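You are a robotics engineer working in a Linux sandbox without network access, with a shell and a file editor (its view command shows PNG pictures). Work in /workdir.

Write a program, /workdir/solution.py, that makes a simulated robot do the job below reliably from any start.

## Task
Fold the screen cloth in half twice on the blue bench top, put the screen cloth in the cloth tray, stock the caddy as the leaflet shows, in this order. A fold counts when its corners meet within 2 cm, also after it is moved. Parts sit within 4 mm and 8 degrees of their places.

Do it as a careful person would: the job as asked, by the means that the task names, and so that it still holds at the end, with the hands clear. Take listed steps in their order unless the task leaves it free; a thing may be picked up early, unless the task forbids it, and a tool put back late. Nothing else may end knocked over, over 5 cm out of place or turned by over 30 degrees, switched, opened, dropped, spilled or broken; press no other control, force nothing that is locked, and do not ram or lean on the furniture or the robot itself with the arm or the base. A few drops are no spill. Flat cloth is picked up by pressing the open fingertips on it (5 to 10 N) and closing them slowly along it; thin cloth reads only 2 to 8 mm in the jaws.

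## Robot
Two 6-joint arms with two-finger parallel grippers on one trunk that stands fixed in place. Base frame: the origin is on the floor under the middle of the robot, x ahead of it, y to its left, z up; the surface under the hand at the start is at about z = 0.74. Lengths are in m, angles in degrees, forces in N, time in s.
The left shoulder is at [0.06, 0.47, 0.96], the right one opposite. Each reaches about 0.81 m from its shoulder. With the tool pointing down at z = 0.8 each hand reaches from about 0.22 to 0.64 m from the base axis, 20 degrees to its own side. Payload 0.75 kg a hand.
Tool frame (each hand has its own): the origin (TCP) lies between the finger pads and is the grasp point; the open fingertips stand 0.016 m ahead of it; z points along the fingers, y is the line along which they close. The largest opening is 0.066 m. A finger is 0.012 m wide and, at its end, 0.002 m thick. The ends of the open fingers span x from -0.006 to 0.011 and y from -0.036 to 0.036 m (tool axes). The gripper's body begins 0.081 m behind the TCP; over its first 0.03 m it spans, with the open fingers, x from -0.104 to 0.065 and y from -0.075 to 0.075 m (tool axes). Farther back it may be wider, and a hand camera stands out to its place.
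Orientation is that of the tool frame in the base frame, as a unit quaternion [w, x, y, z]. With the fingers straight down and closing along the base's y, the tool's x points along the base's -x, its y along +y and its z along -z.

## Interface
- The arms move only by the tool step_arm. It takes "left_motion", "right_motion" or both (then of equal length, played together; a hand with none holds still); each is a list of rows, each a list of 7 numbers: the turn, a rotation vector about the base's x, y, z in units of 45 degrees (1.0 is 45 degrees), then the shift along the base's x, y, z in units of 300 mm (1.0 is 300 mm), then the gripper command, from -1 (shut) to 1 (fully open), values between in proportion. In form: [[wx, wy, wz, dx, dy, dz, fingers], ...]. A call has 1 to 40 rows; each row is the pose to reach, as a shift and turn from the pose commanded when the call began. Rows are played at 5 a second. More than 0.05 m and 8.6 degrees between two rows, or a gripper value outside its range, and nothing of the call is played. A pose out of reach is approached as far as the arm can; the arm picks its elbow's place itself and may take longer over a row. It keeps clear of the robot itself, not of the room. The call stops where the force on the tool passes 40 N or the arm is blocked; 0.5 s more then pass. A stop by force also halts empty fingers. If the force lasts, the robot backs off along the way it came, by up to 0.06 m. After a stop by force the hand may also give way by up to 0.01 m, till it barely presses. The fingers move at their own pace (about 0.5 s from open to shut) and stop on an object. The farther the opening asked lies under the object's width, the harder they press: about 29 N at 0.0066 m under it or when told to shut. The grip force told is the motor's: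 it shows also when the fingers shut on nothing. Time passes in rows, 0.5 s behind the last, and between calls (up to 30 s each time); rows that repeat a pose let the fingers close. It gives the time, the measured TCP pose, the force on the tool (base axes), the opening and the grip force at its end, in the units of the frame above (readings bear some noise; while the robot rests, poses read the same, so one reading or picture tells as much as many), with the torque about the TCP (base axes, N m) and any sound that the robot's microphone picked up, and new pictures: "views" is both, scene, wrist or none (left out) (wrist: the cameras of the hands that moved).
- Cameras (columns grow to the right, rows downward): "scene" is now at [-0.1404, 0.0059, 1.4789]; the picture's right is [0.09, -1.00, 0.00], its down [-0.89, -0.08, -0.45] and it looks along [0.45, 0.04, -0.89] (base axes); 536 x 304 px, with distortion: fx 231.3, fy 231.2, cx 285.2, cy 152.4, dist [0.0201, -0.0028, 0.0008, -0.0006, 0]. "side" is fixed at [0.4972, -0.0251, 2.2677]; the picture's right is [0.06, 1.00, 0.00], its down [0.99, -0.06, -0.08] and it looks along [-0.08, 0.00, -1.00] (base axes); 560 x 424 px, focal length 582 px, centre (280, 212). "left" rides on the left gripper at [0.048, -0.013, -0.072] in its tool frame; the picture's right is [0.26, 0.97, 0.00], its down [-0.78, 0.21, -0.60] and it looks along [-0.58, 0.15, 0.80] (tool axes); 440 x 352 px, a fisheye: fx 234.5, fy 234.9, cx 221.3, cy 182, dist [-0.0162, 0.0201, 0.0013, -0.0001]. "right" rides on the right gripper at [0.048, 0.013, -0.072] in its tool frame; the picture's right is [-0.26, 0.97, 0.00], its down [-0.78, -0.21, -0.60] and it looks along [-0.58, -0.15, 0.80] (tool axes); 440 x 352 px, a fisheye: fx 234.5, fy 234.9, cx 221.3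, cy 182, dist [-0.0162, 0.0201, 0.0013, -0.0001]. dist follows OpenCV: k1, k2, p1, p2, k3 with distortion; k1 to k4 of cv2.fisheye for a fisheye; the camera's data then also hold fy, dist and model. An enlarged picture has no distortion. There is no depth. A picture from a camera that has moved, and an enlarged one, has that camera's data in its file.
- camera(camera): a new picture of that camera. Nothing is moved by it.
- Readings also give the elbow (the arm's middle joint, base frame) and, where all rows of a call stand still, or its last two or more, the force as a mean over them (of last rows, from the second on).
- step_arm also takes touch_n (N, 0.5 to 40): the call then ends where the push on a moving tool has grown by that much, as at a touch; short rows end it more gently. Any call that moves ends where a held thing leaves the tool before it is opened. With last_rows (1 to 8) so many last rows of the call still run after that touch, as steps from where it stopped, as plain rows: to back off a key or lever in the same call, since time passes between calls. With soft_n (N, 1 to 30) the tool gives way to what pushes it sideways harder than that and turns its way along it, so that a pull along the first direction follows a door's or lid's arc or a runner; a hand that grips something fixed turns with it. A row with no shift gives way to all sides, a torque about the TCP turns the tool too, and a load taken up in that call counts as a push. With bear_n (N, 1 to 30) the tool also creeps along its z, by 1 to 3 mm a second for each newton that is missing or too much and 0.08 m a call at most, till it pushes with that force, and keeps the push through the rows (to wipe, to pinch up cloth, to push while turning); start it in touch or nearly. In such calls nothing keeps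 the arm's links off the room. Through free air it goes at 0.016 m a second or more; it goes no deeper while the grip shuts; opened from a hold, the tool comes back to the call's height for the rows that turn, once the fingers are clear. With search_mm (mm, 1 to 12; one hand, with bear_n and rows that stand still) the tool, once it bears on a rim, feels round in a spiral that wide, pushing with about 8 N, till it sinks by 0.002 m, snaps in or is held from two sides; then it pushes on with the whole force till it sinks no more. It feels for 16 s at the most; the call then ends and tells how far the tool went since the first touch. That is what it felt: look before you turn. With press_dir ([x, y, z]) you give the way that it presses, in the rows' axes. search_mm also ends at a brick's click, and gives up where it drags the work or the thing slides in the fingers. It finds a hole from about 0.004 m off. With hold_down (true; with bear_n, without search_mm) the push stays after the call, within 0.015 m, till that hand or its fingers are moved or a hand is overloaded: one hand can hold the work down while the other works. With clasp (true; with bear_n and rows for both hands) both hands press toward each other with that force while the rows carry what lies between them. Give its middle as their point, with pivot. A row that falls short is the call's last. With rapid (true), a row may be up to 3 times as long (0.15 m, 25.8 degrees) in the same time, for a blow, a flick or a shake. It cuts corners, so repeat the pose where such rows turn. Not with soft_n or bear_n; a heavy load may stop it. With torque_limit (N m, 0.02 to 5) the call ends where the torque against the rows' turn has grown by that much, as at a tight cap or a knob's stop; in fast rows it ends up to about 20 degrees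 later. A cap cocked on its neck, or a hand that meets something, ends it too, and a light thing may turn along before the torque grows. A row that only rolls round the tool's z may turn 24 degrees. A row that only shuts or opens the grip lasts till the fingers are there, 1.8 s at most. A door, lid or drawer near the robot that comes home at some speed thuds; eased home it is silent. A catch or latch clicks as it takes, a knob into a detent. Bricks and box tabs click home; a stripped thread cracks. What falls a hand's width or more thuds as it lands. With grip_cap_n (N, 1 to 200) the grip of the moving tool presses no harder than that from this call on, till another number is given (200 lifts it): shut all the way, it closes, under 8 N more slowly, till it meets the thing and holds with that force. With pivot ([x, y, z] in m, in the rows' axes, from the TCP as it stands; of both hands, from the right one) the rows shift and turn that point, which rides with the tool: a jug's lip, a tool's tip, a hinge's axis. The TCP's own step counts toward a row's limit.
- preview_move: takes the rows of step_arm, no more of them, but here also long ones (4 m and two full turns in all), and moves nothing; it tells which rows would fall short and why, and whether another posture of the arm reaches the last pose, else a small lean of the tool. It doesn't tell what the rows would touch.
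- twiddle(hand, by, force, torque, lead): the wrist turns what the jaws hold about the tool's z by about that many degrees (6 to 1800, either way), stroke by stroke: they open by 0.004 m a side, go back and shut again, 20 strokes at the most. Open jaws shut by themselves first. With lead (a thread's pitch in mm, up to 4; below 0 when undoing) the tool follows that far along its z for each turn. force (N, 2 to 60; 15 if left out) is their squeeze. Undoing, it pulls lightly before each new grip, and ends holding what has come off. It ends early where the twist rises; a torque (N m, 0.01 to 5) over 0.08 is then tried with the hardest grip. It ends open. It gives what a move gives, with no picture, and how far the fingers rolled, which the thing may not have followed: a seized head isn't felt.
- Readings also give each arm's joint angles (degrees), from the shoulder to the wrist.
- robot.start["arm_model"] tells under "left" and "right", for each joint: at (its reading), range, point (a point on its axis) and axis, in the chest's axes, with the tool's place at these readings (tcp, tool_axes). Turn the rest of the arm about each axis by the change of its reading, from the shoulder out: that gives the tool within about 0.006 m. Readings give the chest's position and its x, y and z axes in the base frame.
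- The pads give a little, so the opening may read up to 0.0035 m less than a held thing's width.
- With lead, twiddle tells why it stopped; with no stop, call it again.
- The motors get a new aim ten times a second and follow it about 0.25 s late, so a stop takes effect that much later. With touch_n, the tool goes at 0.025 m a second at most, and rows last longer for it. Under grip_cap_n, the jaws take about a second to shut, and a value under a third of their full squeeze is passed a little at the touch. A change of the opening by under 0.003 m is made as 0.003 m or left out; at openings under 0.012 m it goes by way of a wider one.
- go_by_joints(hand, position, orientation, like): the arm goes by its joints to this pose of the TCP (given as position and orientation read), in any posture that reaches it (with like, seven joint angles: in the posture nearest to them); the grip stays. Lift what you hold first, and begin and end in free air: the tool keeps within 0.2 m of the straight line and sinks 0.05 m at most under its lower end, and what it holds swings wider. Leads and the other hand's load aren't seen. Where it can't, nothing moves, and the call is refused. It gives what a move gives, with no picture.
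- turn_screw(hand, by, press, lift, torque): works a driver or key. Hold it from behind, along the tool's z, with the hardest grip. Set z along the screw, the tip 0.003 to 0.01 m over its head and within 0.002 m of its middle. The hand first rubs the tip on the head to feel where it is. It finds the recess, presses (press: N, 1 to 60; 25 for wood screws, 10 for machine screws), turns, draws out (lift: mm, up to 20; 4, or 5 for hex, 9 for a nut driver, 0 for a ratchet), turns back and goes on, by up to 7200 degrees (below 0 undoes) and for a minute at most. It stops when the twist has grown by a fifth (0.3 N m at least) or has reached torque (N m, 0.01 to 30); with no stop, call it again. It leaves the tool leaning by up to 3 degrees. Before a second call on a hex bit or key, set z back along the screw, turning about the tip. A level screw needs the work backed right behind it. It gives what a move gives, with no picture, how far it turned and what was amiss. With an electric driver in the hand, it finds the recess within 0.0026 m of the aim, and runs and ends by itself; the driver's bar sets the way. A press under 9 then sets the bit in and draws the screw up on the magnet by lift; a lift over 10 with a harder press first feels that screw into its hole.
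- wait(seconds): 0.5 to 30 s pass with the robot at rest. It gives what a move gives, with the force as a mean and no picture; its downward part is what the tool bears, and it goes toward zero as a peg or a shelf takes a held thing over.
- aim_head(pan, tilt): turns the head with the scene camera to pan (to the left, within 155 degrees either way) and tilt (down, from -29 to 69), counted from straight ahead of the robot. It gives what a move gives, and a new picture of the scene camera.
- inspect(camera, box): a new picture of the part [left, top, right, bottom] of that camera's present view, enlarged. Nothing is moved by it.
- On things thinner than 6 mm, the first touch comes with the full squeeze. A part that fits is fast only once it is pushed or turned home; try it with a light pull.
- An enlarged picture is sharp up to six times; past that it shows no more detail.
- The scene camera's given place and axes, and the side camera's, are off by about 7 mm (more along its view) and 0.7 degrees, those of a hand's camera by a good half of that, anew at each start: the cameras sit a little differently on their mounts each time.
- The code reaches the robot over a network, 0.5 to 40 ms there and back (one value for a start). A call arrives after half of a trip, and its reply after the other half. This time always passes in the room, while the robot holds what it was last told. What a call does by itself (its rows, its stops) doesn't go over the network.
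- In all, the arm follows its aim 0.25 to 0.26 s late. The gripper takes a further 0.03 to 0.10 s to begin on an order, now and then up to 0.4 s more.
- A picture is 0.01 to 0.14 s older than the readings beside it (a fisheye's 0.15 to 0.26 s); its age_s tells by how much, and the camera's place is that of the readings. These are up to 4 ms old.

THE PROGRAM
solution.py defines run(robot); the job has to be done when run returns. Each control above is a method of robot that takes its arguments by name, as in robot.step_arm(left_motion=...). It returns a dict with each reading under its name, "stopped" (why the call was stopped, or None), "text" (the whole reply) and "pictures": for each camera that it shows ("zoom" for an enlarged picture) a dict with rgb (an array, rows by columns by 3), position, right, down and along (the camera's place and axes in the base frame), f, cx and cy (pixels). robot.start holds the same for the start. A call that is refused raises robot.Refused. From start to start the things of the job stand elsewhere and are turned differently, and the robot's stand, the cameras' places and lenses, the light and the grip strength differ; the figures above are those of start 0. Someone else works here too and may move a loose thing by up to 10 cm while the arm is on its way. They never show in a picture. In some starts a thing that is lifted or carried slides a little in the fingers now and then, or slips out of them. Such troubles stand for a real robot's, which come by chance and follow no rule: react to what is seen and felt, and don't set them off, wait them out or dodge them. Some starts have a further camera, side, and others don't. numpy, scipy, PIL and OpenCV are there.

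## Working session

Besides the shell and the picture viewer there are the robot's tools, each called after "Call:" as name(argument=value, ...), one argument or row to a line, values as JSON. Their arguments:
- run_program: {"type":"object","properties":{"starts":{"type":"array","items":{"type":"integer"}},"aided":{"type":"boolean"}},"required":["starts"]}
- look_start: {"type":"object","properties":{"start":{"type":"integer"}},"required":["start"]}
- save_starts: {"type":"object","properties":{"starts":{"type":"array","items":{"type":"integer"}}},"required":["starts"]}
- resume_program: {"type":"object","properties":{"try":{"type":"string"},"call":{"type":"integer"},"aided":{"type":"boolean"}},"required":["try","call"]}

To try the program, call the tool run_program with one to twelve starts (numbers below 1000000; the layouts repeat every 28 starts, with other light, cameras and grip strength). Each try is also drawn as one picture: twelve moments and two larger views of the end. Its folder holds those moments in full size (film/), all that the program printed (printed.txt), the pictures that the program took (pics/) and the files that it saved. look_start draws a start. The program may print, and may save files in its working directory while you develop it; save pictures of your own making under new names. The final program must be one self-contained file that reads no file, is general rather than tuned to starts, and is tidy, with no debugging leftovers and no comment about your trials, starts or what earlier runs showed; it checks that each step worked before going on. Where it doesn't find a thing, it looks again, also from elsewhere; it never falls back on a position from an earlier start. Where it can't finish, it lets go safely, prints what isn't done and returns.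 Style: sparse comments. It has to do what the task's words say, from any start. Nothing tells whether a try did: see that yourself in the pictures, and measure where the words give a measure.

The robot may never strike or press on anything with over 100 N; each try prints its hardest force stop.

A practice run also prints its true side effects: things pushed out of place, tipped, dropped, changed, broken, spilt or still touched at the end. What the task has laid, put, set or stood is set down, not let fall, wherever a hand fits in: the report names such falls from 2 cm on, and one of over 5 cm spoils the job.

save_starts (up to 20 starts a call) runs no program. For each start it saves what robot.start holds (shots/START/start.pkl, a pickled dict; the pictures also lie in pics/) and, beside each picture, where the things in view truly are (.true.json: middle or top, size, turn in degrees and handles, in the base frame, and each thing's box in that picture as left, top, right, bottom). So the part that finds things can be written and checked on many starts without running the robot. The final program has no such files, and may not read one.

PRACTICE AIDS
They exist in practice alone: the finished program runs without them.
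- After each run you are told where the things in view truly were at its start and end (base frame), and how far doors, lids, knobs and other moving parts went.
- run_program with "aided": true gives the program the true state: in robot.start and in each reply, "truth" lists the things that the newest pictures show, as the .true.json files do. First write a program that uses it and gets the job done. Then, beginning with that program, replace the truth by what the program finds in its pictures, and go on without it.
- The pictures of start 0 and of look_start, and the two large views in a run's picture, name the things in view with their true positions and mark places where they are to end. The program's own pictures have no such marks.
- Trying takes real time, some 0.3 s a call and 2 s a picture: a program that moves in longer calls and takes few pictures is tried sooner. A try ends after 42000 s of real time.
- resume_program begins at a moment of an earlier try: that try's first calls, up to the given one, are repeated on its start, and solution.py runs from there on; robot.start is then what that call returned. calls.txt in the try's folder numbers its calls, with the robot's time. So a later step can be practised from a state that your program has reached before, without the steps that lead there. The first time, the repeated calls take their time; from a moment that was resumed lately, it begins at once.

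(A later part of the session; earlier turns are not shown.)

```bash
cd /workdir && ls && wc -l src/*.py && cat src/f_cloth.py
```

```text
exp
old
pics
runs
shots
sol_209.py
sol_251.py
sol_273.py
sol_283.py
solution.py
src
start0
tools
v
  170 src/a_base.py
  284 src/b_rig.py
   53 src/c_room.py
  119 src/c_see.py
  250 src/c_things.py
  186 src/d_bench.py
  221 src/e_parts.py
  534 src/f_cloth.py
   51 src/g_run.py
 1868 total


HALF = CLOTH_SIDE / 2
EASY_REACH = 0.582
SPAN = CLOTH_SIDE - 0.036
LAYING = np.array([[0.112, 0.175], [0.106, 0.150], [0.08, 0.125], [-0.005, 0.068], [-0.045, 0.036], [-0.06, 0.03]])
INSET = 0.0185
CREEP = 0.00013  # A pressed hand slides outward, by this much for each degree of incline.
TRAY_FLOOR = 0.004
U, V = np.eye(2)


def tip_of(pose):
    return pose[:3] + axes(pose) @ [PAD_X, 0, TIP]


def incline(pose):
    return np.degrees(np.arccos(-axes(pose)[2, 2]))


def fingers_at(arm, xy, z, heading, tilt=0.0, lean=0.0, level=0.0):
    """The pose with the fingertips at a point, z over the bench; lean tips the wrist leftward.

    For more reach it is tilted by up to level degrees more, then inclined toward the shoulder.
    """
    inward = -toward(arm.outward(xy))
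    way = -np.sign(inward @ toward(heading))
    for more in np.arange(0, 60, 1.5):
        R = axes([0, 0, 0, heading, tilt + way * min(more, level), 0])
        R = turn(at(left_of(inward) * np.radians(max(0, more - level)), 0)) @ turn(at(toward(heading) * -np.radians(lean), 0)) @ R
        tcp = at(xy, BENCH + z + 0.005 * abs(R[2, 0])) - R @ [PAD_X, 0, TIP]
        if norm(tcp - R[:, 2] * arm.hand_length - arm.shoulder) < EASY_REACH:
            break
    return pose_of(tcp, R)


def hanging(rig, frame, t, z, span=SPAN):
    """Both hands at the ends of the cloth's middle line, which runs along u."""
    return {hand: fingers_at(rig.arms[hand], frame.xy(side * span / 2, t), z, frame.angle + 90 + 90 * side,
                             level=45 if z < 0.04 and frame.angle > 45 else 18 * (side > 0)) for hand, side in zip(HANDS, (1, -1))}


def closed_corner(rig, frame, s, t, z):
    return fingers_at(rig.arms["right"], frame.xy(s, t), z, frame.angle, lean=-26)


def open_corner(rig, frame, s, t, z, lean=0.0):
    return fingers_at(rig.arms["left"], frame.xy(s, t), z, frame.angle - 90, 22, lean, 18)


def across(rig, frame, s, t, z, lean=0.0):
    return fingers_at(rig.arms["left"], frame.xy(s, t), z, frame.angle + 90, 0, -lean, 35)


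def overhead(rig, frame, s, t, z):
    """The left hand over a point, with its camera on one of the packet's open sides."""
    arm, xy = rig.arms["left"], frame.xy(s, t)
    return fingers_at(arm, xy, z, min(frame.angle - np.array([90, 180]), key=lambda heading: abs(wrap(heading - arm.outward(xy)))))


def together(rig, stations, gaps=None, **options):
    return rig.move({hand: [station[hand] for station in stations] for hand in stations[0]}, gaps, **options)


def strip_work(rig, frame):
    """The hands' poses in making a strip and folding it: hand, opening, the incline that does no harm, poses."""
    lays = [hanging(rig, frame, t, z) for t, z in LAYING[[1, -1]]]
    return (("left", 0.04, 30, [lay["left"] for lay in lays]), ("right", 0.01, 36, [lay["right"] for lay in lays]),
            ("right", 0.02, 36, [closed_corner(rig, frame, s, -0.06, z) for s, z in ((-0.132, 0.014), (-0.08, 0.06), (0.05, 0.06))]),
            ("right", 0.05, 36, [closed_corner(rig, frame, 0.102, -0.074, 0.037)]),
            ("left", 0.04, 26, [open_corner(rig, frame, s, 0.056, z) for s, z in ((-0.133, 0), (-0.08, 0.06), (0.13, 0))]),
            ("left", 0.04, 10, [across(rig, frame, s, t, 0) for s, t in ((0.15, 0.06), (0.02, 0.01))]))


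def strip_points(frame, open_edge=0.075):
    return at(frame.xy(*block([-HALF, -0.08, 0], [HALF, open_edge, 0], 0.02)[:, :2].T), CLOTH_Z)


def strip_merit(rig, frame, solids, edge):
    """The least clearance of cloth and hands, less a toll for long reaches."""
    outline = strip_points(frame)
    room = [clearance(outline, solids) + 0.012, outline[:, 0].min() - edge + 0.015]
    if min(room) < 0.005:
        return min(room) - 1
    toll, work = 0.3 * max(0, -clearance(strip_points(frame, LAYING[0, 0] + 0.02), solids)), strip_work(rig, frame)
    for hand, gap, harmless, poses in work:
        points = swept(hand, poses, gap)
        room += [clearance(points, solids), 5 * (clearance(points, [TRUNK]) - 0.01)]
        toll += max(0, max(map(incline, poses)) - harmless) ** 2 * 3e-5 + max(0, max(map(rig.arms[hand].stretch, poses)) - EASY_REACH)
    return min(*room, 0.02) - toll - 4e-5 * work[0][3][-1][5] ** 2


def plan_strip(rig, near, solids, edge):
    def merit(place):
        return strip_merit(rig, Frame(place[:2], place[2]), solids, edge)
    places = block([0.4, near[1] - 0.06, 0], [0.49, near[1] + 0.09, 0], 0.03)
    found = [max((place + [0, 0, angle] for place in places), key=merit) for angle in (0, 15)]
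    for step in (0.015, 0.008, 0.004):
        changes = block([-1] * 3, [1] * 3, 1) * [step, step, 400 * step]
        found = [max(place + changes, key=merit) for place in found]
    best = max(found, key=merit)
    return Frame(best[:2], best[2]), merit(best)


def middle_line(corners):
    """The line to fold along, u pointing to the left, and its length."""
    left, right = corners[:2].mean(0), corners[2:].mean(0)
    return Frame((left + right) / 2 - 0.001 * left_of(unit(left - right)), bearing(left - right)), norm(left - right)


def slide_caddy(rig, bench, needed, pin):
    """Takes the caddy by the web between two holes and draws it off the needed points, while the left hand pins the cloth."""
    def room(shift):
        caddy = caddy_at(bench.caddy + [*shift, 0])
        return min([clearance(needed, [caddy])] + [caddy.distance(foot) - part.radius + 0.01 for part, foot in bench.parts.items()])
    if bench.caddy_drawn:
        raise Failed("the cloth is caught under the caddy")
    arm, shift = rig.arms["right"], max(0.025 * toward(np.arange(0, 360, 15)), key=room)
    web = min(bench.caddy[:2] + spun([[-0.088, -0.002], [0.087, -0.002]], bench.caddy[2]), key=lambda xy: norm(needed[:, :2] - xy).min())
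    heading = min(bench.caddy[2] + np.array([0, 180]), key=lambda heading: abs(wrap(heading - arm.outward(web))))
    start, end = (fingers_at(arm, xy, CADDY_TOP - BENCH - 0.011, heading) for xy in (web, web + shift))
    go(rig, {"left": raised(pin, 0.12)}, {"left": 0.04})
    touch_down(rig, {"left": pin}, 0.04, 14)
    travel(rig, start, TRAVEL, {"right": 0.06})
    if rig.move({"right": [raised(start, 0.025), start]}, pace=0.01):
        rig.grip({"right": 0.0}, rows=3, rest=2, grip_cap_n=GRIP)
        note("web", rig.gap("right") * 1000, shift * 1000)
        rig.move({"right": [raised(start, 0.012), raised(end, 0.012)]}, pace=0.004)
        note("slid", (rig.pose("right") - end)[:3] * 1000, rig.reading["right_force"], rig.reading["left_force"])
        note("look", "right")
        rig.move({"right": raised(end, -0.001)}, pace=0.004)
    bench.caddy_drawn = True
    release(rig, 0.055)
    park(rig, "left")
    bench.survey()


def make_room(rig, bench, corners):
    """Plans where the strip will lie; None if things stood in the way and had to be set aside."""
    line, length = middle_line(corners)
    pinch = swept("right", [hanging(rig, line, 0, z, length - 0.036)["right"] for z in (0, 0.03, 0.06)], 0.04)
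    spread = at(line.xy(*block([-HALF, -HALF, 0], [HALF, HALF, 0], 0.005)[:, :2].T), CLOTH_Z)
    if clearance(np.vstack([pinch, spread]), [caddy_at(bench.caddy)]) < 0.003:
        return slide_caddy(rig, bench, np.vstack([pinch, spread]), hanging(rig, line, 0, 0.001, length - 0.08)["left"])
    blocking = [part for part, foot in bench.parts.items() if clearance(pinch, part.solids(foot)) < 0.009]
    backdrop = [Backdrop(rig.whole)]
    frame, merit = plan_strip(rig, line.origin, bench.solids(blocking) + backdrop, bench.edge)
    if merit < 0.0065:
        frame, merit = plan_strip(rig, line.origin, bench.solids(PARTS) + backdrop, bench.edge)
    needed = np.vstack([pinch, strip_points(frame)] + [swept(hand, poses, gap) for hand, gap, _, poses in strip_work(rig, frame)])
    blocking = [part for part, foot in bench.parts.items() if clearance(needed, part.solids(foot)) < 0.004 or part in blocking]
    note("plan", frame.origin * 1000, frame.angle, merit * 1000, [part.name for part in blocking])
    for part in blocking:
        Errand(bench, part).persist(Errand.set_aside, np.vstack([needed, spread]))
    return None if blocking else frame


def rim_in(view, frame, ground=blue, height=0.0):
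    points, normals = rim_on_bench(view, *cloth_rim(view, ground), CLOTH_Z + height)
    return frame.local(points), spun(normals, -frame.angle)


def edge_near(rim, place, out, width=0.025):
    """How far the rim that faces the way out lies beyond a place; None if it is not seen."""
    points, normals = rim
    beyond, aside = (points - place) @ out, cross2(points - place, np.array(out))
    good = (normals @ out > 0.75) & (np.abs(aside) < width) & (np.abs(beyond) < 0.05)
    return np.median(beyond[good]) if good.sum() > 5 else None


def corner_near(rim, place, along):
    """The open corner near a place, at the end of the cloth that faces the way along; None if it is not seen."""
    corner = np.array(place, float)
    for _ in range(2):
        end, side = edge_near(rim, corner - 0.022 * V, along, 0.018), edge_near(rim, corner - 0.025 * along, V, 0.02)
        corner += (end or 0) * along + (side or 0) * V
    return None if end is None or side is None else corner


def touch_down(rig, poses, gap, force):
    go(rig, {hand: [raised(pose, 0.028), raised(pose, 0.008)] for hand, pose in poses.items()}, dict.fromkeys(poses, gap), pace=0.008)
    return rig.press(poses, force)


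def pinch_line(rig, line, length, gap=0.04, force=8, slack=0.01):
    """Pinches the cloth near both ends of a line and lifts it a little; gives the span to carry it by."""
    poses, empty = hanging(rig, line, 0, 0.001, length - 0.036), HANDS
    for hand, pose in poses.items():
        pose[:2] -= CREEP * incline(pose) * toward(rig.arms[hand].outward(pose))
    for _ in range(4):
        touch_down(rig, {hand: poses[hand] for hand in empty}, gap, force)
        note("down", *[line.local(tip_of(rig.pose(hand))) * 1000 - [side * (length - 0.036) * 500, 0] for hand, side in zip(HANDS, (1, -1))])
        for hand in empty:
            for rows in (6, 2, 1):
                if rig.gap(hand) > gap / 2:
                    rig.press({hand: poses[hand]}, force - 1)
                if rig.grip({hand: 0.0}, rows=rows, rest=2, grip_cap_n=20):
                    break
        note("pinch", [rig.gap(hand) for hand in HANDS], *[line.local(tip_of(rig.pose(hand))) * 1000 - [side * (length - 0.036) * 500, 0] for hand, side in zip(HANDS, (1, -1))], poses["right"][4], (tip_of(rig.pose("right"))[2] - BENCH) * 1000)
        if min(map(rig.gap, HANDS)) > 0.001:
            span = norm(tip_of(rig.pose("left")) - tip_of(rig.pose("right"))) - slack
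            together(rig, [hanging(rig, line, 0, z, span + less) for z, less in ((0.005, 0.4 * slack), (0.012, 0), (0.025, 0))], pace=0.008)
            if min(map(rig.gap, HANDS)) > 0.001:
                return span
            together(rig, [hanging(rig, line, 0, 0.005, span + slack)], pace=0.008)
        empty = [hand for hand in HANDS if rig.gap(hand) <= 0.001]
        go(rig, {hand: raised(poses[hand], 0.02) for hand in empty}, dict.fromkeys(empty, gap), pace=0.008, grip_cap_n=200)
    raise Failed("the cloth could not be pinched")


def take_cloth(rig, bench):
    """Gets hold of the spread cloth by its middle line; gives that line, the span and the place for the strip."""
    for _ in range(5):
        scene = see_cloth(rig)
        frame = make_room(rig, bench, corners_in(rig, scene))
        if frame is None:
            park(rig, "right")
            continue
        line, length = middle_line(corners_in(rig, scene))
        together(rig, [hanging(rig, line, 0, 0.16, CLOTH_SIDE)], dict.fromkeys(HANDS, 0.04), rest=2)
        if not has_moved(rig, scene, rig.zoom(around(line.origin, 0.25))):
            for hand in HANDS:
                match_rim(rig, rig.wrist(hand), scene)
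            line, length = middle_line(corners_in(rig, scene))
            together(rig, [hanging(rig, line, 0, z, length - 0.036) for z in (0.12, 0.035)], pace=0.02)
            if not has_moved(rig, scene, rig.zoom(around(line.origin, 0.25))):
                return line, pinch_line(rig, line, length), frame
        park(rig, *HANDS)
        bench.see_tray()
        bench.survey()
        park(rig, "right")
    raise Failed("the cloth does not stay in its place")


def lay_strip(rig, line, span, frame):
    """Lets the cloth hang in half, turns it and lays it down; the right hand keeps its hold."""
    top, over = LAYING[0, 1], Frame(frame.xy(0, LAYING[0, 0]), frame.angle)
    together(rig, [hanging(rig, line, 0, z, span) for z in (0.045, 0.1, top)], pace=0.015)
    together(rig, [hanging(rig, between(line, over, k), 0, top, span) for k in np.linspace(0.125, 1, 8)], pace=0.02, rest=6)
    note("hang", over)
    stations = [hanging(rig, frame, t, z, span) for t, z in LAYING[1:]]
    t, z = LAYING[-1]
    stations[-1]["right"] = closed_corner(rig, frame, -span / 2, t, z)
    together(rig, stations, pace=0.012)
    note("laid", [rig.gap(hand) for hand in HANDS])
    rig.grip({"left": 0.03}, rows=2, rest=1, grip_cap_n=200)
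    rig.move({"left": raised(rig.pose("left"), 0.04), "right": closed_corner(rig, frame, -span / 2, t, 0.013)}, pace=0.008)
    go(rig, {"left": [hanging(rig, frame, 0.12, 0.15, 0.2)["left"], open_corner(rig, frame, -0.07, 0.17, 0.16)]})


def close_by(rig, way, gap, shift, roll=0.0, lead=0.0, force=20, till=0.0):
    """Closes the left hand while it moves along way, so that its rear finger pushes the cloth's edge."""
    steps = []
    for part in np.r_[np.linspace(0.1, 1, 10), 1, 1]:
        tip = at(-left_of(way), 0) * roll * part
        steps.append([*tip, *(at(way * (shift * part + lead * min(1, 3 * part)), 0) + np.cross(np.radians(tip), TIP * UP)), gap + (till - gap) * part])
    if not rig.push({"left": steps}, grip_cap_n=force):
        rig.grip({"left": till}, rest=2)


def straddle(rig, frame, posture, edge, t, out, gap, lean, force, outside=0.005):
    """Sets the left hand down with one finger on the cloth and the other just beyond its end, which faces out along u."""
    s = edge + out * (outside - gap / 2)
    for _ in range(3):
        touch_down(rig, {"left": posture(rig, frame, s, t, 0.002, out * lean)}, gap, force)
        rig.grip({"left": gap}, rest=1)
        pose = rig.pose("left")
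        finger = max((frame.local(pose[:3] + axes(pose) @ [0.008, side * rig.gap("left") / 2, TIP]) for side in (-1, 1)), key=lambda at_: out * at_[0])
        beyond = edge_near(rim_in(rig.wrist("left"), frame), finger, out * U, 0.02)
        note("land", (finger - [edge, t]) * 1000, beyond and beyond * 1000, (tip_of(pose)[2] - BENCH) * 1000, pose[5])
        if beyond is None or abs(beyond + outside) < 0.0055:
            break
        s += out * (beyond + outside)
        rig.move({"left": raised(pose, 0.025)}, pace=0.012)


def pinch_open_corner(rig, frame, corner, gap, loose=0.013, light=0.005):
    """Pinches both layers at the strip's near end with the left hand, and lifts them; gives that corner and the place of the hold.

    The grip is light at first, since a firm one on the bench draws the top layer askew.
    """
    go(rig, {"left": open_corner(rig, frame, corner[0] + 0.015, corner[1] - 0.005, 0.05)}, {"left": gap}, rest=2, grip_cap_n=200)
    seen = corner_near(rim_in(rig.wrist("left"), frame), corner, -U)
    corner = corner if seen is None else np.array([seen[0], max(seen[1], corner[1] - 0.0015)])
    note("near", corner * 1000)
    slant = Frame(frame.xy(*corner - INSET * V), frame.angle + 5)
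    straddle(rig, slant, open_corner, 0.0, 0.0, -1, gap, 2.7, 8)
    close_by(rig, slant.u, gap, (gap - loose) / 2, lead=0.004, till=loose)
    note("cloth", frame, "f1", rig.gap("left") * 1000)
    pose = raised(rig.pose("left"), 0.003)
    rig.move({"left": pose}, pace=0.002)
    rig.move({"left": pose + [*0.004 * frame.u, 0, 0, 0, 0]}, {"left": light}, pace=0.002, rest=5, grip_cap_n=4)
    note("closed", rig.gap("left") * 1000)
    if rig.gap("left") > 0.0083:
        rig.grip({"left": light}, rest=3, grip_cap_n=20)
        note("firm", rig.gap("left") * 1000)
    if rig.gap("left") > 0.0083:
        rig.grip({"left": rig.gap("left") + 0.006}, rest=1)
        rig.grip({"left": 0.0}, rest=2, grip_cap_n=200)
        note("again", rig.gap("left") * 1000)
    s, t = frame.local(tip_of(rig.pose("left"))) - [0.005, 0]
    for _ in range(3):
        if rig.move({"left": open_corner(rig, frame, s + 0.014, t, 0.028)}, pace=0.01):
            break
    rig.grip({"left": 0.0}, rest=4, grip_cap_n=20)
    note("lifted", rig.gap("left") * 1000)
    return corner, np.array([s, t])


def at_corners(rig, frame, holds, z):
    return {"left": open_corner(rig, frame, *holds[0], z), "right": closed_corner(rig, frame, *holds[1], z)}


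def raise_end(rig, frame, corner):
    """Raises the strip's near end by both corners; gives the open corner and the places of the two holds as they lay."""
    held = frame.local(tip_of(rig.pose("right")))
    for gap in (0.04, 0.04, 0.042, 0.04, 0.038, 0.042):
        corner, hold = pinch_open_corner(rig, frame, corner, gap)
        holds = np.array([hold, held + 0.004 * V])
        if 0.0015 < rig.gap("left") < 0.009:
            low, high = (at_corners(rig, frame, holds + s * U, z) for s, z in ((0.014, 0.03), (0.05, 0.06)))
            together(rig, [low, high], pace=0.01, rest=2)
            view, bared = rig.wrist("left"), corner + block([0.04, -0.05, 0], [0.06, -0.025, 0], 0.003)[:, :2]
            left_lying = sample(yellow(view.rgb).astype(np.float32), view.pixel(at(frame.xy(*bared.T), CLOTH_Z))).mean()
            note("cloth", frame, "take", rig.gap("left") * 1000, float(left_lying))
            if left_lying < 0.4:
                return corner, holds
            together(rig, [low], pace=0.01)
        rig.move({"left": open_corner(rig, frame, *hold + 0.003 * U, 0.008), "right": closed_corner(rig, frame, *held, 0.013)}, pace=0.008)
        rig.move({"left": open_corner(rig, frame, *hold - 0.012 * U, 0.008)}, {"left": gap}, pace=0.004, grip_cap_n=200)
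        note("cloth", frame, "f1", 0.0)
    raise Failed("the strip's end could not be pinched")


def clings(view):
    """Whether a hand camera shows cloth right beside one of the open pads."""
    (p, R), cloth = view.tool, yellow(view.rgb).astype(np.float32)
    beside = block([PAD_X, view.gap / 2 - 0.005, 0.002], [PAD_X, view.gap / 2 - 0.002, 0.01], 0.001)
    note("cling", *[float(sample(cloth, view.pixel(p + beside * [1, side, 1] @ R.T)).mean()) for side in (-1, 1)])
    return any(sample(cloth, view.pixel(p + beside * [1, side, 1] @ R.T)).mean() > 0.5 for side in (-1, 1))


def free_right_hand(rig, frame):
    """Opens it and draws it off the cloth. Cloth that clings to a pad lets go after a light squeeze while it is slack."""
    s, t = frame.local(tip_of(rig.pose("right")))
    rig.move({"right": closed_corner(rig, frame, s, t, 0.028)}, {"right": 0.01}, pace=0.006, grip_cap_n=200)
    for force in (3, 3, 10, 3, 200, 3):
        go(rig, {"right": closed_corner(rig, frame, s, t - 0.012, 0.038)}, {"right": 0.05}, pace=0.006)
        go(rig, {"right": closed_corner(rig, frame, s + 0.012, t - 0.012, 0.065)}, pace=0.012, rest=2)
        if not clings(rig.wrist("right")):
            return
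        go(rig, {"right": closed_corner(rig, frame, s + 0.008, t - 0.004, 0.048)}, {"right": 0.024}, pace=0.006)
        for squeeze in (200, force):
            rig.grip({"right": 0.004 * (squeeze != force)}, rest=2, grip_cap_n=squeeze)
            rig.grip({"right": 0.03}, rest=2, grip_cap_n=200)
            note("look", "right")
    raise Failed("the cloth clings to the right hand")


def let_flap_go(rig, frame):
    """The right hand lets go while the left still holds; then the left unrolls the hem."""
    free_right_hand(rig, frame)
    s, t = frame.local(tip_of(rig.pose("left")))
    for ahead, z, pace in ((0.015, 0.012, 0.004), (0.035, 0.012, 0.006), (0.039, 0.055, 0.015)):
        rig.move({"left": open_corner(rig, frame, s + ahead, t, z)}, {"left": 0.03}, pace=pace, grip_cap_n=200)
    go(rig, {"right": [rig.pose("right") + [*-0.02 * frame.v, 0.07, 0, 0, 0], PARK["right"]]})


def fold_strip(rig, frame):
    """Takes the strip's near end by both corners and lays it on the far end; gives the packet's open corner."""
    rim = rim_in(rig.zoom(around(frame.origin, 0.2)), frame)
    near, far = (corner_near(rim, [way * HALF, 0.07], way * U) for way in (-1, 1))
    note("cloth", frame, "f1", near, far, [edge_near(rim, [s, -0.075], -V, 0.03) for s in (-0.05, 0.11)])
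    if near is None or far is None:
        raise Failed("the folded strip is not to be seen")
    note("save", "strip", None, frame, near)
    near, holds = raise_end(rig, frame, near)
    length, aside = far[0] - holds[1, 0], far[1] - near[1]
    together(rig, [at_corners(rig, frame, holds + [length - s, aside * share], z)
                   for s, z, share in ((0.19, 0.078, 0.3), (0.153, 0.088, 0.6), (0.115, 0.072, 0.9))], pace=0.012, rest=2)
    seen = corner_near(rim_in(rig.wrist("left"), frame), far, U)
    note("cloth", frame, "far", far, seen)
    if seen is not None:
        far = seen - [0, max(0, seen[1] - far[1] - 0.003) / 2]
    hem = 0.033 if rig.gap("left") > 0.0035 else 0.036
    ends = np.c_[far[0] - hem + np.array([0.012, 0]), holds[:, 1] + far[1] - near[1] - 0.003]
    together(rig, [at_corners(rig, frame, ends - s * U, z) for s, z in ((0.06, 0.062), (0.03, 0.034), (0.015, 0.015))], pace=0.012)
    rig.move({"left": open_corner(rig, frame, far[0] - hem, ends[0, 1], 0.012)}, pace=0.004)
    note("cloth", frame, "held", frame.local(tip_of(rig.pose("left"))) - far)
    let_flap_go(rig, frame)
    return far


def flatten(rig, frame, floor, corner, sweep=0.0):
    """Presses down a corner that curls up, after a low sweep toward it."""
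    def finger(back, height):
        return overhead(rig, frame, *(corner - 0.004 - back * np.array([1, 0.4])), floor + height)
    go(rig, {"left": finger(sweep, 0.05)}, {"left": 0.0})
    go(rig, {"left": [finger(sweep, 0.028), finger(0.9 * sweep, 0.014), finger(0, 0.011)]}, pace=0.006)
    rig.press({"left": finger(0, 0.005)}, 4)
    go(rig, {"left": raised(rig.pose("left"), 0.04)}, pace=0.012)
    note("cloth", frame, "tap")


def trailing(packet, goal, share):
    """The packet's frame on its way to the goal, drawn crease first, so that its open end follows without skidding."""
    ahead, aside = goal.local(packet.xy(0.074)) - [0.074, 0]
    points = np.array([packet.xy(0.074), packet.xy(0.074 - max(0.06, 0.85 * aside)), goal.xy(0.074 + min(ahead, 0.18)), goal.xy(0.074)])
    while len(points) > 2:
        points = points[:-1] + share * np.diff(points, axis=0)
    way = points[0] - points[1]
    return Frame(points[0] - share * way - 0.074 * unit(way), bearing(way))


def take_packet(rig, packet, gap=0.04, t=0.009):
    """Grips the packet by its last crease; False if it is not there."""
    go(rig, {"left": across(rig, packet, -0.064, t, 0.06)}, {"left": gap}, rest=2)
    rim = rim_in(rig.wrist("left"), packet)
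    beyond = edge_near(rim, [-0.072, t], -U, 0.02)
    note("crease", beyond and beyond * 1000)
    if beyond is None or abs(beyond) > 0.025:
        return False
    straddle(rig, packet, across, -0.072 - beyond, t, -1, gap, 5, 5, 0.009)
    note("cloth", packet, "land")
    close_by(rig, packet.u, gap, 0.02, 1, 0.006, 10)
    return rig.gap("left") > 0.002


def draw_packet(rig, packet, goal):
    """Draws the held packet to the goal and lets it go; gives its frame as far as it got."""
    hold = packet.local(tip_of(rig.pose("left")))
    note("cloth", packet, "hold", hold, rig.gap("left") * 1000)
    frames = [trailing(packet, goal, share) for share in np.linspace(0, 1, 21)]
    gone = np.cumsum(norm(np.diff([f.xy(*hold) for f in frames], axis=0)))
    heights = np.minimum(np.interp(gone, [0, 0.015, 0.04, 0.1, 0.2], [0.008, 0.025, 0.037, 0.046, 0.052]),
                         np.interp(gone[-1] - gone, [0, 0.04, 0.08], [0.021, 0.043, 0.052]))
    poses = [across(rig, f, hold[0] + 0.4 * max(0, z - 0.02), hold[1], z, min(38, 12 + 1200 * way)) for f, way, z in zip(frames[1:], gone, heights)]
    for stretch in (poses[:9], poses[9:]):
        rig.move({"left": stretch}, pace=0.012)
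        if rig.gap("left") < 0.001:
            return min(frames, key=lambda frame: norm(frame.xy(*hold) - tip_of(rig.pose("left"))[:2]))
    note("cloth", goal, "down", rig.gap("left") * 1000)
    rig.grip({"left": 0.02}, rows=2, rest=1, grip_cap_n=200)
    go(rig, {"left": [across(rig, goal, hold[0] - s, hold[1], z, 38) for s, z in ((0.022, 0.028), (0.035, 0.07))]}, {"left": 0.036}, pace=0.008)
    return goal


def put_in_tray(rig, bench, packet):
    """Gives the packet's frame once it is seen to lie in the tray."""
    for _ in range(5):
        park(rig, "left")
        bench.see_tray()
        packet = see_packet(rig, packet)
        if np.abs(bench.tray.local(packet.origin)).max() < 0.04:
            return packet
        go(rig, {"left": across(rig, packet, -0.064, 0.02, 0.15)}, {"left": 0.04}, grip_cap_n=200)
        if take_packet(rig, packet):
            packet = draw_packet(rig, packet, Frame(bench.tray.xy(0, 0.014), bench.tray.angle - 90))
        else:
            rig.grip({"left": 0.04}, rest=1, grip_cap_n=200)
    raise Failed("the folded cloth could not be brought into the tray")


def layer_corners(view, frame, z, corner, step=0.00025):
    """How far the whole cloth reaches near a corner, and its top layer, which ends at the first sharp line."""
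    places = corner + np.stack(np.meshgrid(*[np.arange(-0.05, 0.03, step)] * 2), -1)
    rgb = sample(view.rgb, view.pixel(at(frame.xy(places[..., 0], places[..., 1]), BENCH + z)))
    light, cloth, sharp = np.log(rgb[..., :2].sum(-1) + 20), grown(grown(yellow(blur(rgb, 2)), -2), 2), 0
    for angle in range(0, 180, 12):
        a, b = np.moveaxis(spun(np.stack(np.meshgrid(*[np.arange(-14, 15)] * 2), -1), angle), -1, 0)
        kernel = a * np.exp(-a * a / 3.5 - b * b / 72)
        sharp = np.maximum(sharp, np.abs(cv2.filter2D(light - blur(light, 5), -1, 2 * kernel / np.abs(kernel).sum())))
    if cloth.mean() < 0.03:
        return None
    top = places[grown(largest(grown(cloth & (sharp < max(0.025, 3 * np.median(sharp[cloth]))), -5)), 5)]
    cloth = places[cloth]
    return cloth[cloth.sum(1) > cloth.sum(1).max() - 0.014].max(0) - 0.001, top[top.sum(1).argmax()] + 0.0025


def see_corners(rig, frame, floor, corner):
    """The packet's open corner and that of its top layer, seen from outside."""
    for _ in range(3):
        s, t = frame.local(frame.xy(*corner + 0.028) + 0.048 * toward(overhead(rig, frame, *corner, 0)[3]))
        go(rig, {"left": overhead(rig, frame, s, t, floor + 0.062)}, {"left": FULL_GAP}, rest=2)
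        view = rig.wrist("left")
        pixels = view.pixel(at(frame.xy(*around(corner - 0.01, 0.04)[:, :2].T), BENCH + floor + 0.014)).clip(0, view.size - 1)
        found = layer_corners(rig.wrist("left", np.r_[pixels.min(0), pixels.max(0)]), frame, floor + 0.014, corner)
        if found is not None and np.abs(found[0] - corner).max() < 0.022:
            return found
        corner = corner - 0.03 if found is None else found[0]
    raise Failed("the folded cloth's corner is not to be seen")


def draw_top(rig, frame, floor, corner, top):
    """Pinches the top layer alone at its corner and lays that on the others, following them as they slide."""
    def fingers(s, t, z):
        return {"left": across(rig, frame, s, t - 0.022, floor + z, 2)}
    gap = 0.038
    s, t = top[0] + 0.004 - gap / 2, top[1]
    go(rig, fingers(s, t, 0.05), {"left": gap})
    touch_down(rig, fingers(s, t, 0.004), gap, 3)
    close_by(rig, -frame.u, gap, 0.018)
    rig.move(fingers(frame.local(tip_of(rig.pose("left")))[0], t, 0.022), pace=0.005)
    note("cloth", frame, "pinched", rig.gap("left") * 1000)
    for z in (0.02, 0.018, 0.011):
        slid = edge_near(rim_in(rig.wrist("left"), frame, pale if floor else blue, floor + 0.004), corner - 0.036 * V, U, 0.014)
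        s, t = corner[0] - 0.031 + (slid or 0), corner[1] - 0.002
        note("cloth", frame, "slid", [-0.003, slid])
        rig.move(fingers(s, t, z), pace=0.005)
    rig.move(fingers(s + 0.012, t, 0.012), {"left": 0.024}, pace=0.003, grip_cap_n=200)
    together(rig, [fingers(s + 0.022, t, 0.013), fingers(s + 0.022, t, 0.05)], pace=0.006)


def even_up(rig, frame, floor, corner, overhang=None):
    """Lays the top layer's corner flat on the others; gives the open corner and its overhang.

    The third layer may overhang the lower two and hide them; where that is not given, corner tells where they end.
    """
    rim, top = see_corners(rig, frame, floor, corner)
    note("cloth", frame, "first", rim, top - rim)
    for sweep, limit, last in ((0, 0.0135 if floor else 0.016, False), (0.03, 0.018, False), (0.03, 0.024, True)):
        flatten(rig, frame, floor, top, sweep)
        rim, top = see_corners(rig, frame, floor, rim)
        if overhang is None:
            overhang = np.clip(rim[0] - corner[0], 0, 0.014)
        goal = rim - [0.7 * overhang, 0.005]
        note("cloth", frame, "seen", rim, top - rim, overhang * 1000, norm(top - goal) * 1000)
        if norm(top - goal) < limit:
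            return rim, overhang
        if last:
            raise Failed("the folded cloth's corners do not meet")
        draw_top(rig, frame, floor, goal, top)
        rim, top = see_corners(rig, frame, floor, rim)
        note("cloth", frame, "drawn", rim, top - rim)
```

```bash
cd /workdir && cat exp/e86.py && cat tools/mk.sh tools/final.py tools/arg2.sh
```

```text
FROM='279' if START>520 else '278'
Z=[]
def say(rig,frame,tag):
    rig.zoom(around(frame.xy(0.0),0.2)); Q=tc(rig); L=np.c_[frame.local(world(rig)(Q)),Q[:,2]-0.741]; P=rig.pose('left'); p=tip_of(P); p=np.r_[frame.local(p),p[2]-BENCH]
    if tag=='land': Z[:]=p,L[2],L[3]
    log('T %-6s#%d'%(tag,rig.robot.n),'gap %.1f'%(rig.gap('left')*1000),'tip',((p-Z[0])*1000).round(1),'lean %.1f'%P[5],'F',rig.reading['left_force'],'c2,c1',mm([L[2]-Z[1],L[1]-Z[1]]),'c0-c3',mm([L[0]-L[3]]),'c3',mm([L[3]-Z[2]]))
    rig.wrist('left',[130,40,330,200])
def run(robot):
    A.update(A.get('by',{}).get(int(os.getcwd().split('/')[-1][:3]),{})); log({k:v for k,v in A.items() if k!='by'})
    rig,bench,frame,corner=restore(robot,'strip'); gap,loose=0.04,0.013
    go(rig, {"left": open_corner(rig, frame, corner[0] + 0.015, corner[1] - 0.005, 0.05)}, {"left": gap}, rest=2, grip_cap_n=200)
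    seen = corner_near(rim_in(rig.wrist("left"), frame), corner, -U)
    corner = corner if seen is None else np.array([seen[0], max(seen[1], corner[1] - 0.0015)])
    slant = Frame(frame.xy(*corner - INSET * V), frame.angle + 5)
    straddle(rig, slant, open_corner, 0.0, 0.0, -1, gap, A.get('lean',2.7), A.get('force',8))
    say(rig,frame,'land')
    if A.get('stages'):
        done=0
        for parts in np.array_split(np.linspace(0.1,1,10),A['stages']):
            x=(gap-loose)/2*parts+A.get('lead',0.004)*np.minimum(1,3*parts)
            rig.push({'left':[[0,0,0,*at(slant.u*(a-done),0),gap+(loose-gap)*p] for a,p in zip(x,parts)]},grip_cap_n=20); done=x[-1]
            say(rig,frame,'stage')
    elif 'pre' in A:
        parts=np.r_[0,0,0,np.linspace(0,1,A['rows']+1)[1:],1,1]; x=(gap-loose)/2*parts+A['pre']+(A.get('lead',0.004)-A['pre'])*parts; x[0]/=2
        rig.push({'left':[[0,0,0,*at(slant.u*a,0),gap+(loose-gap)*p] for a,p in zip(x,parts)]},grip_cap_n=20)
        say(rig,frame,'loose')
    else:
        close_by(rig, slant.u, gap, (gap - loose) / 2, lead=A.get('lead',0.004), till=loose)
        say(rig,frame,'loose')
#!/bin/sh
cd /workdir; cat src/[a-g]_*.py exp/dbg.py exp/h1.py "$@" > solution.py; python3 tools/lint.py
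import glob,re,sys
src=''.join(open(f).read() for f in sorted(glob.glob('/workdir/src/[a-g]_*.py')))
src=''.join(l for l in src.splitlines(True) if not re.match(r'\s*note\(',l))
open(sys.argv[1] if len(sys.argv)>1 else '/workdir/solution.py','w').write(src)
#!/bin/sh
cd /workdir; echo "A=dict($2)" > exp/arg.py; tools/mk.sh exp/arg.py exp/$1.py
```

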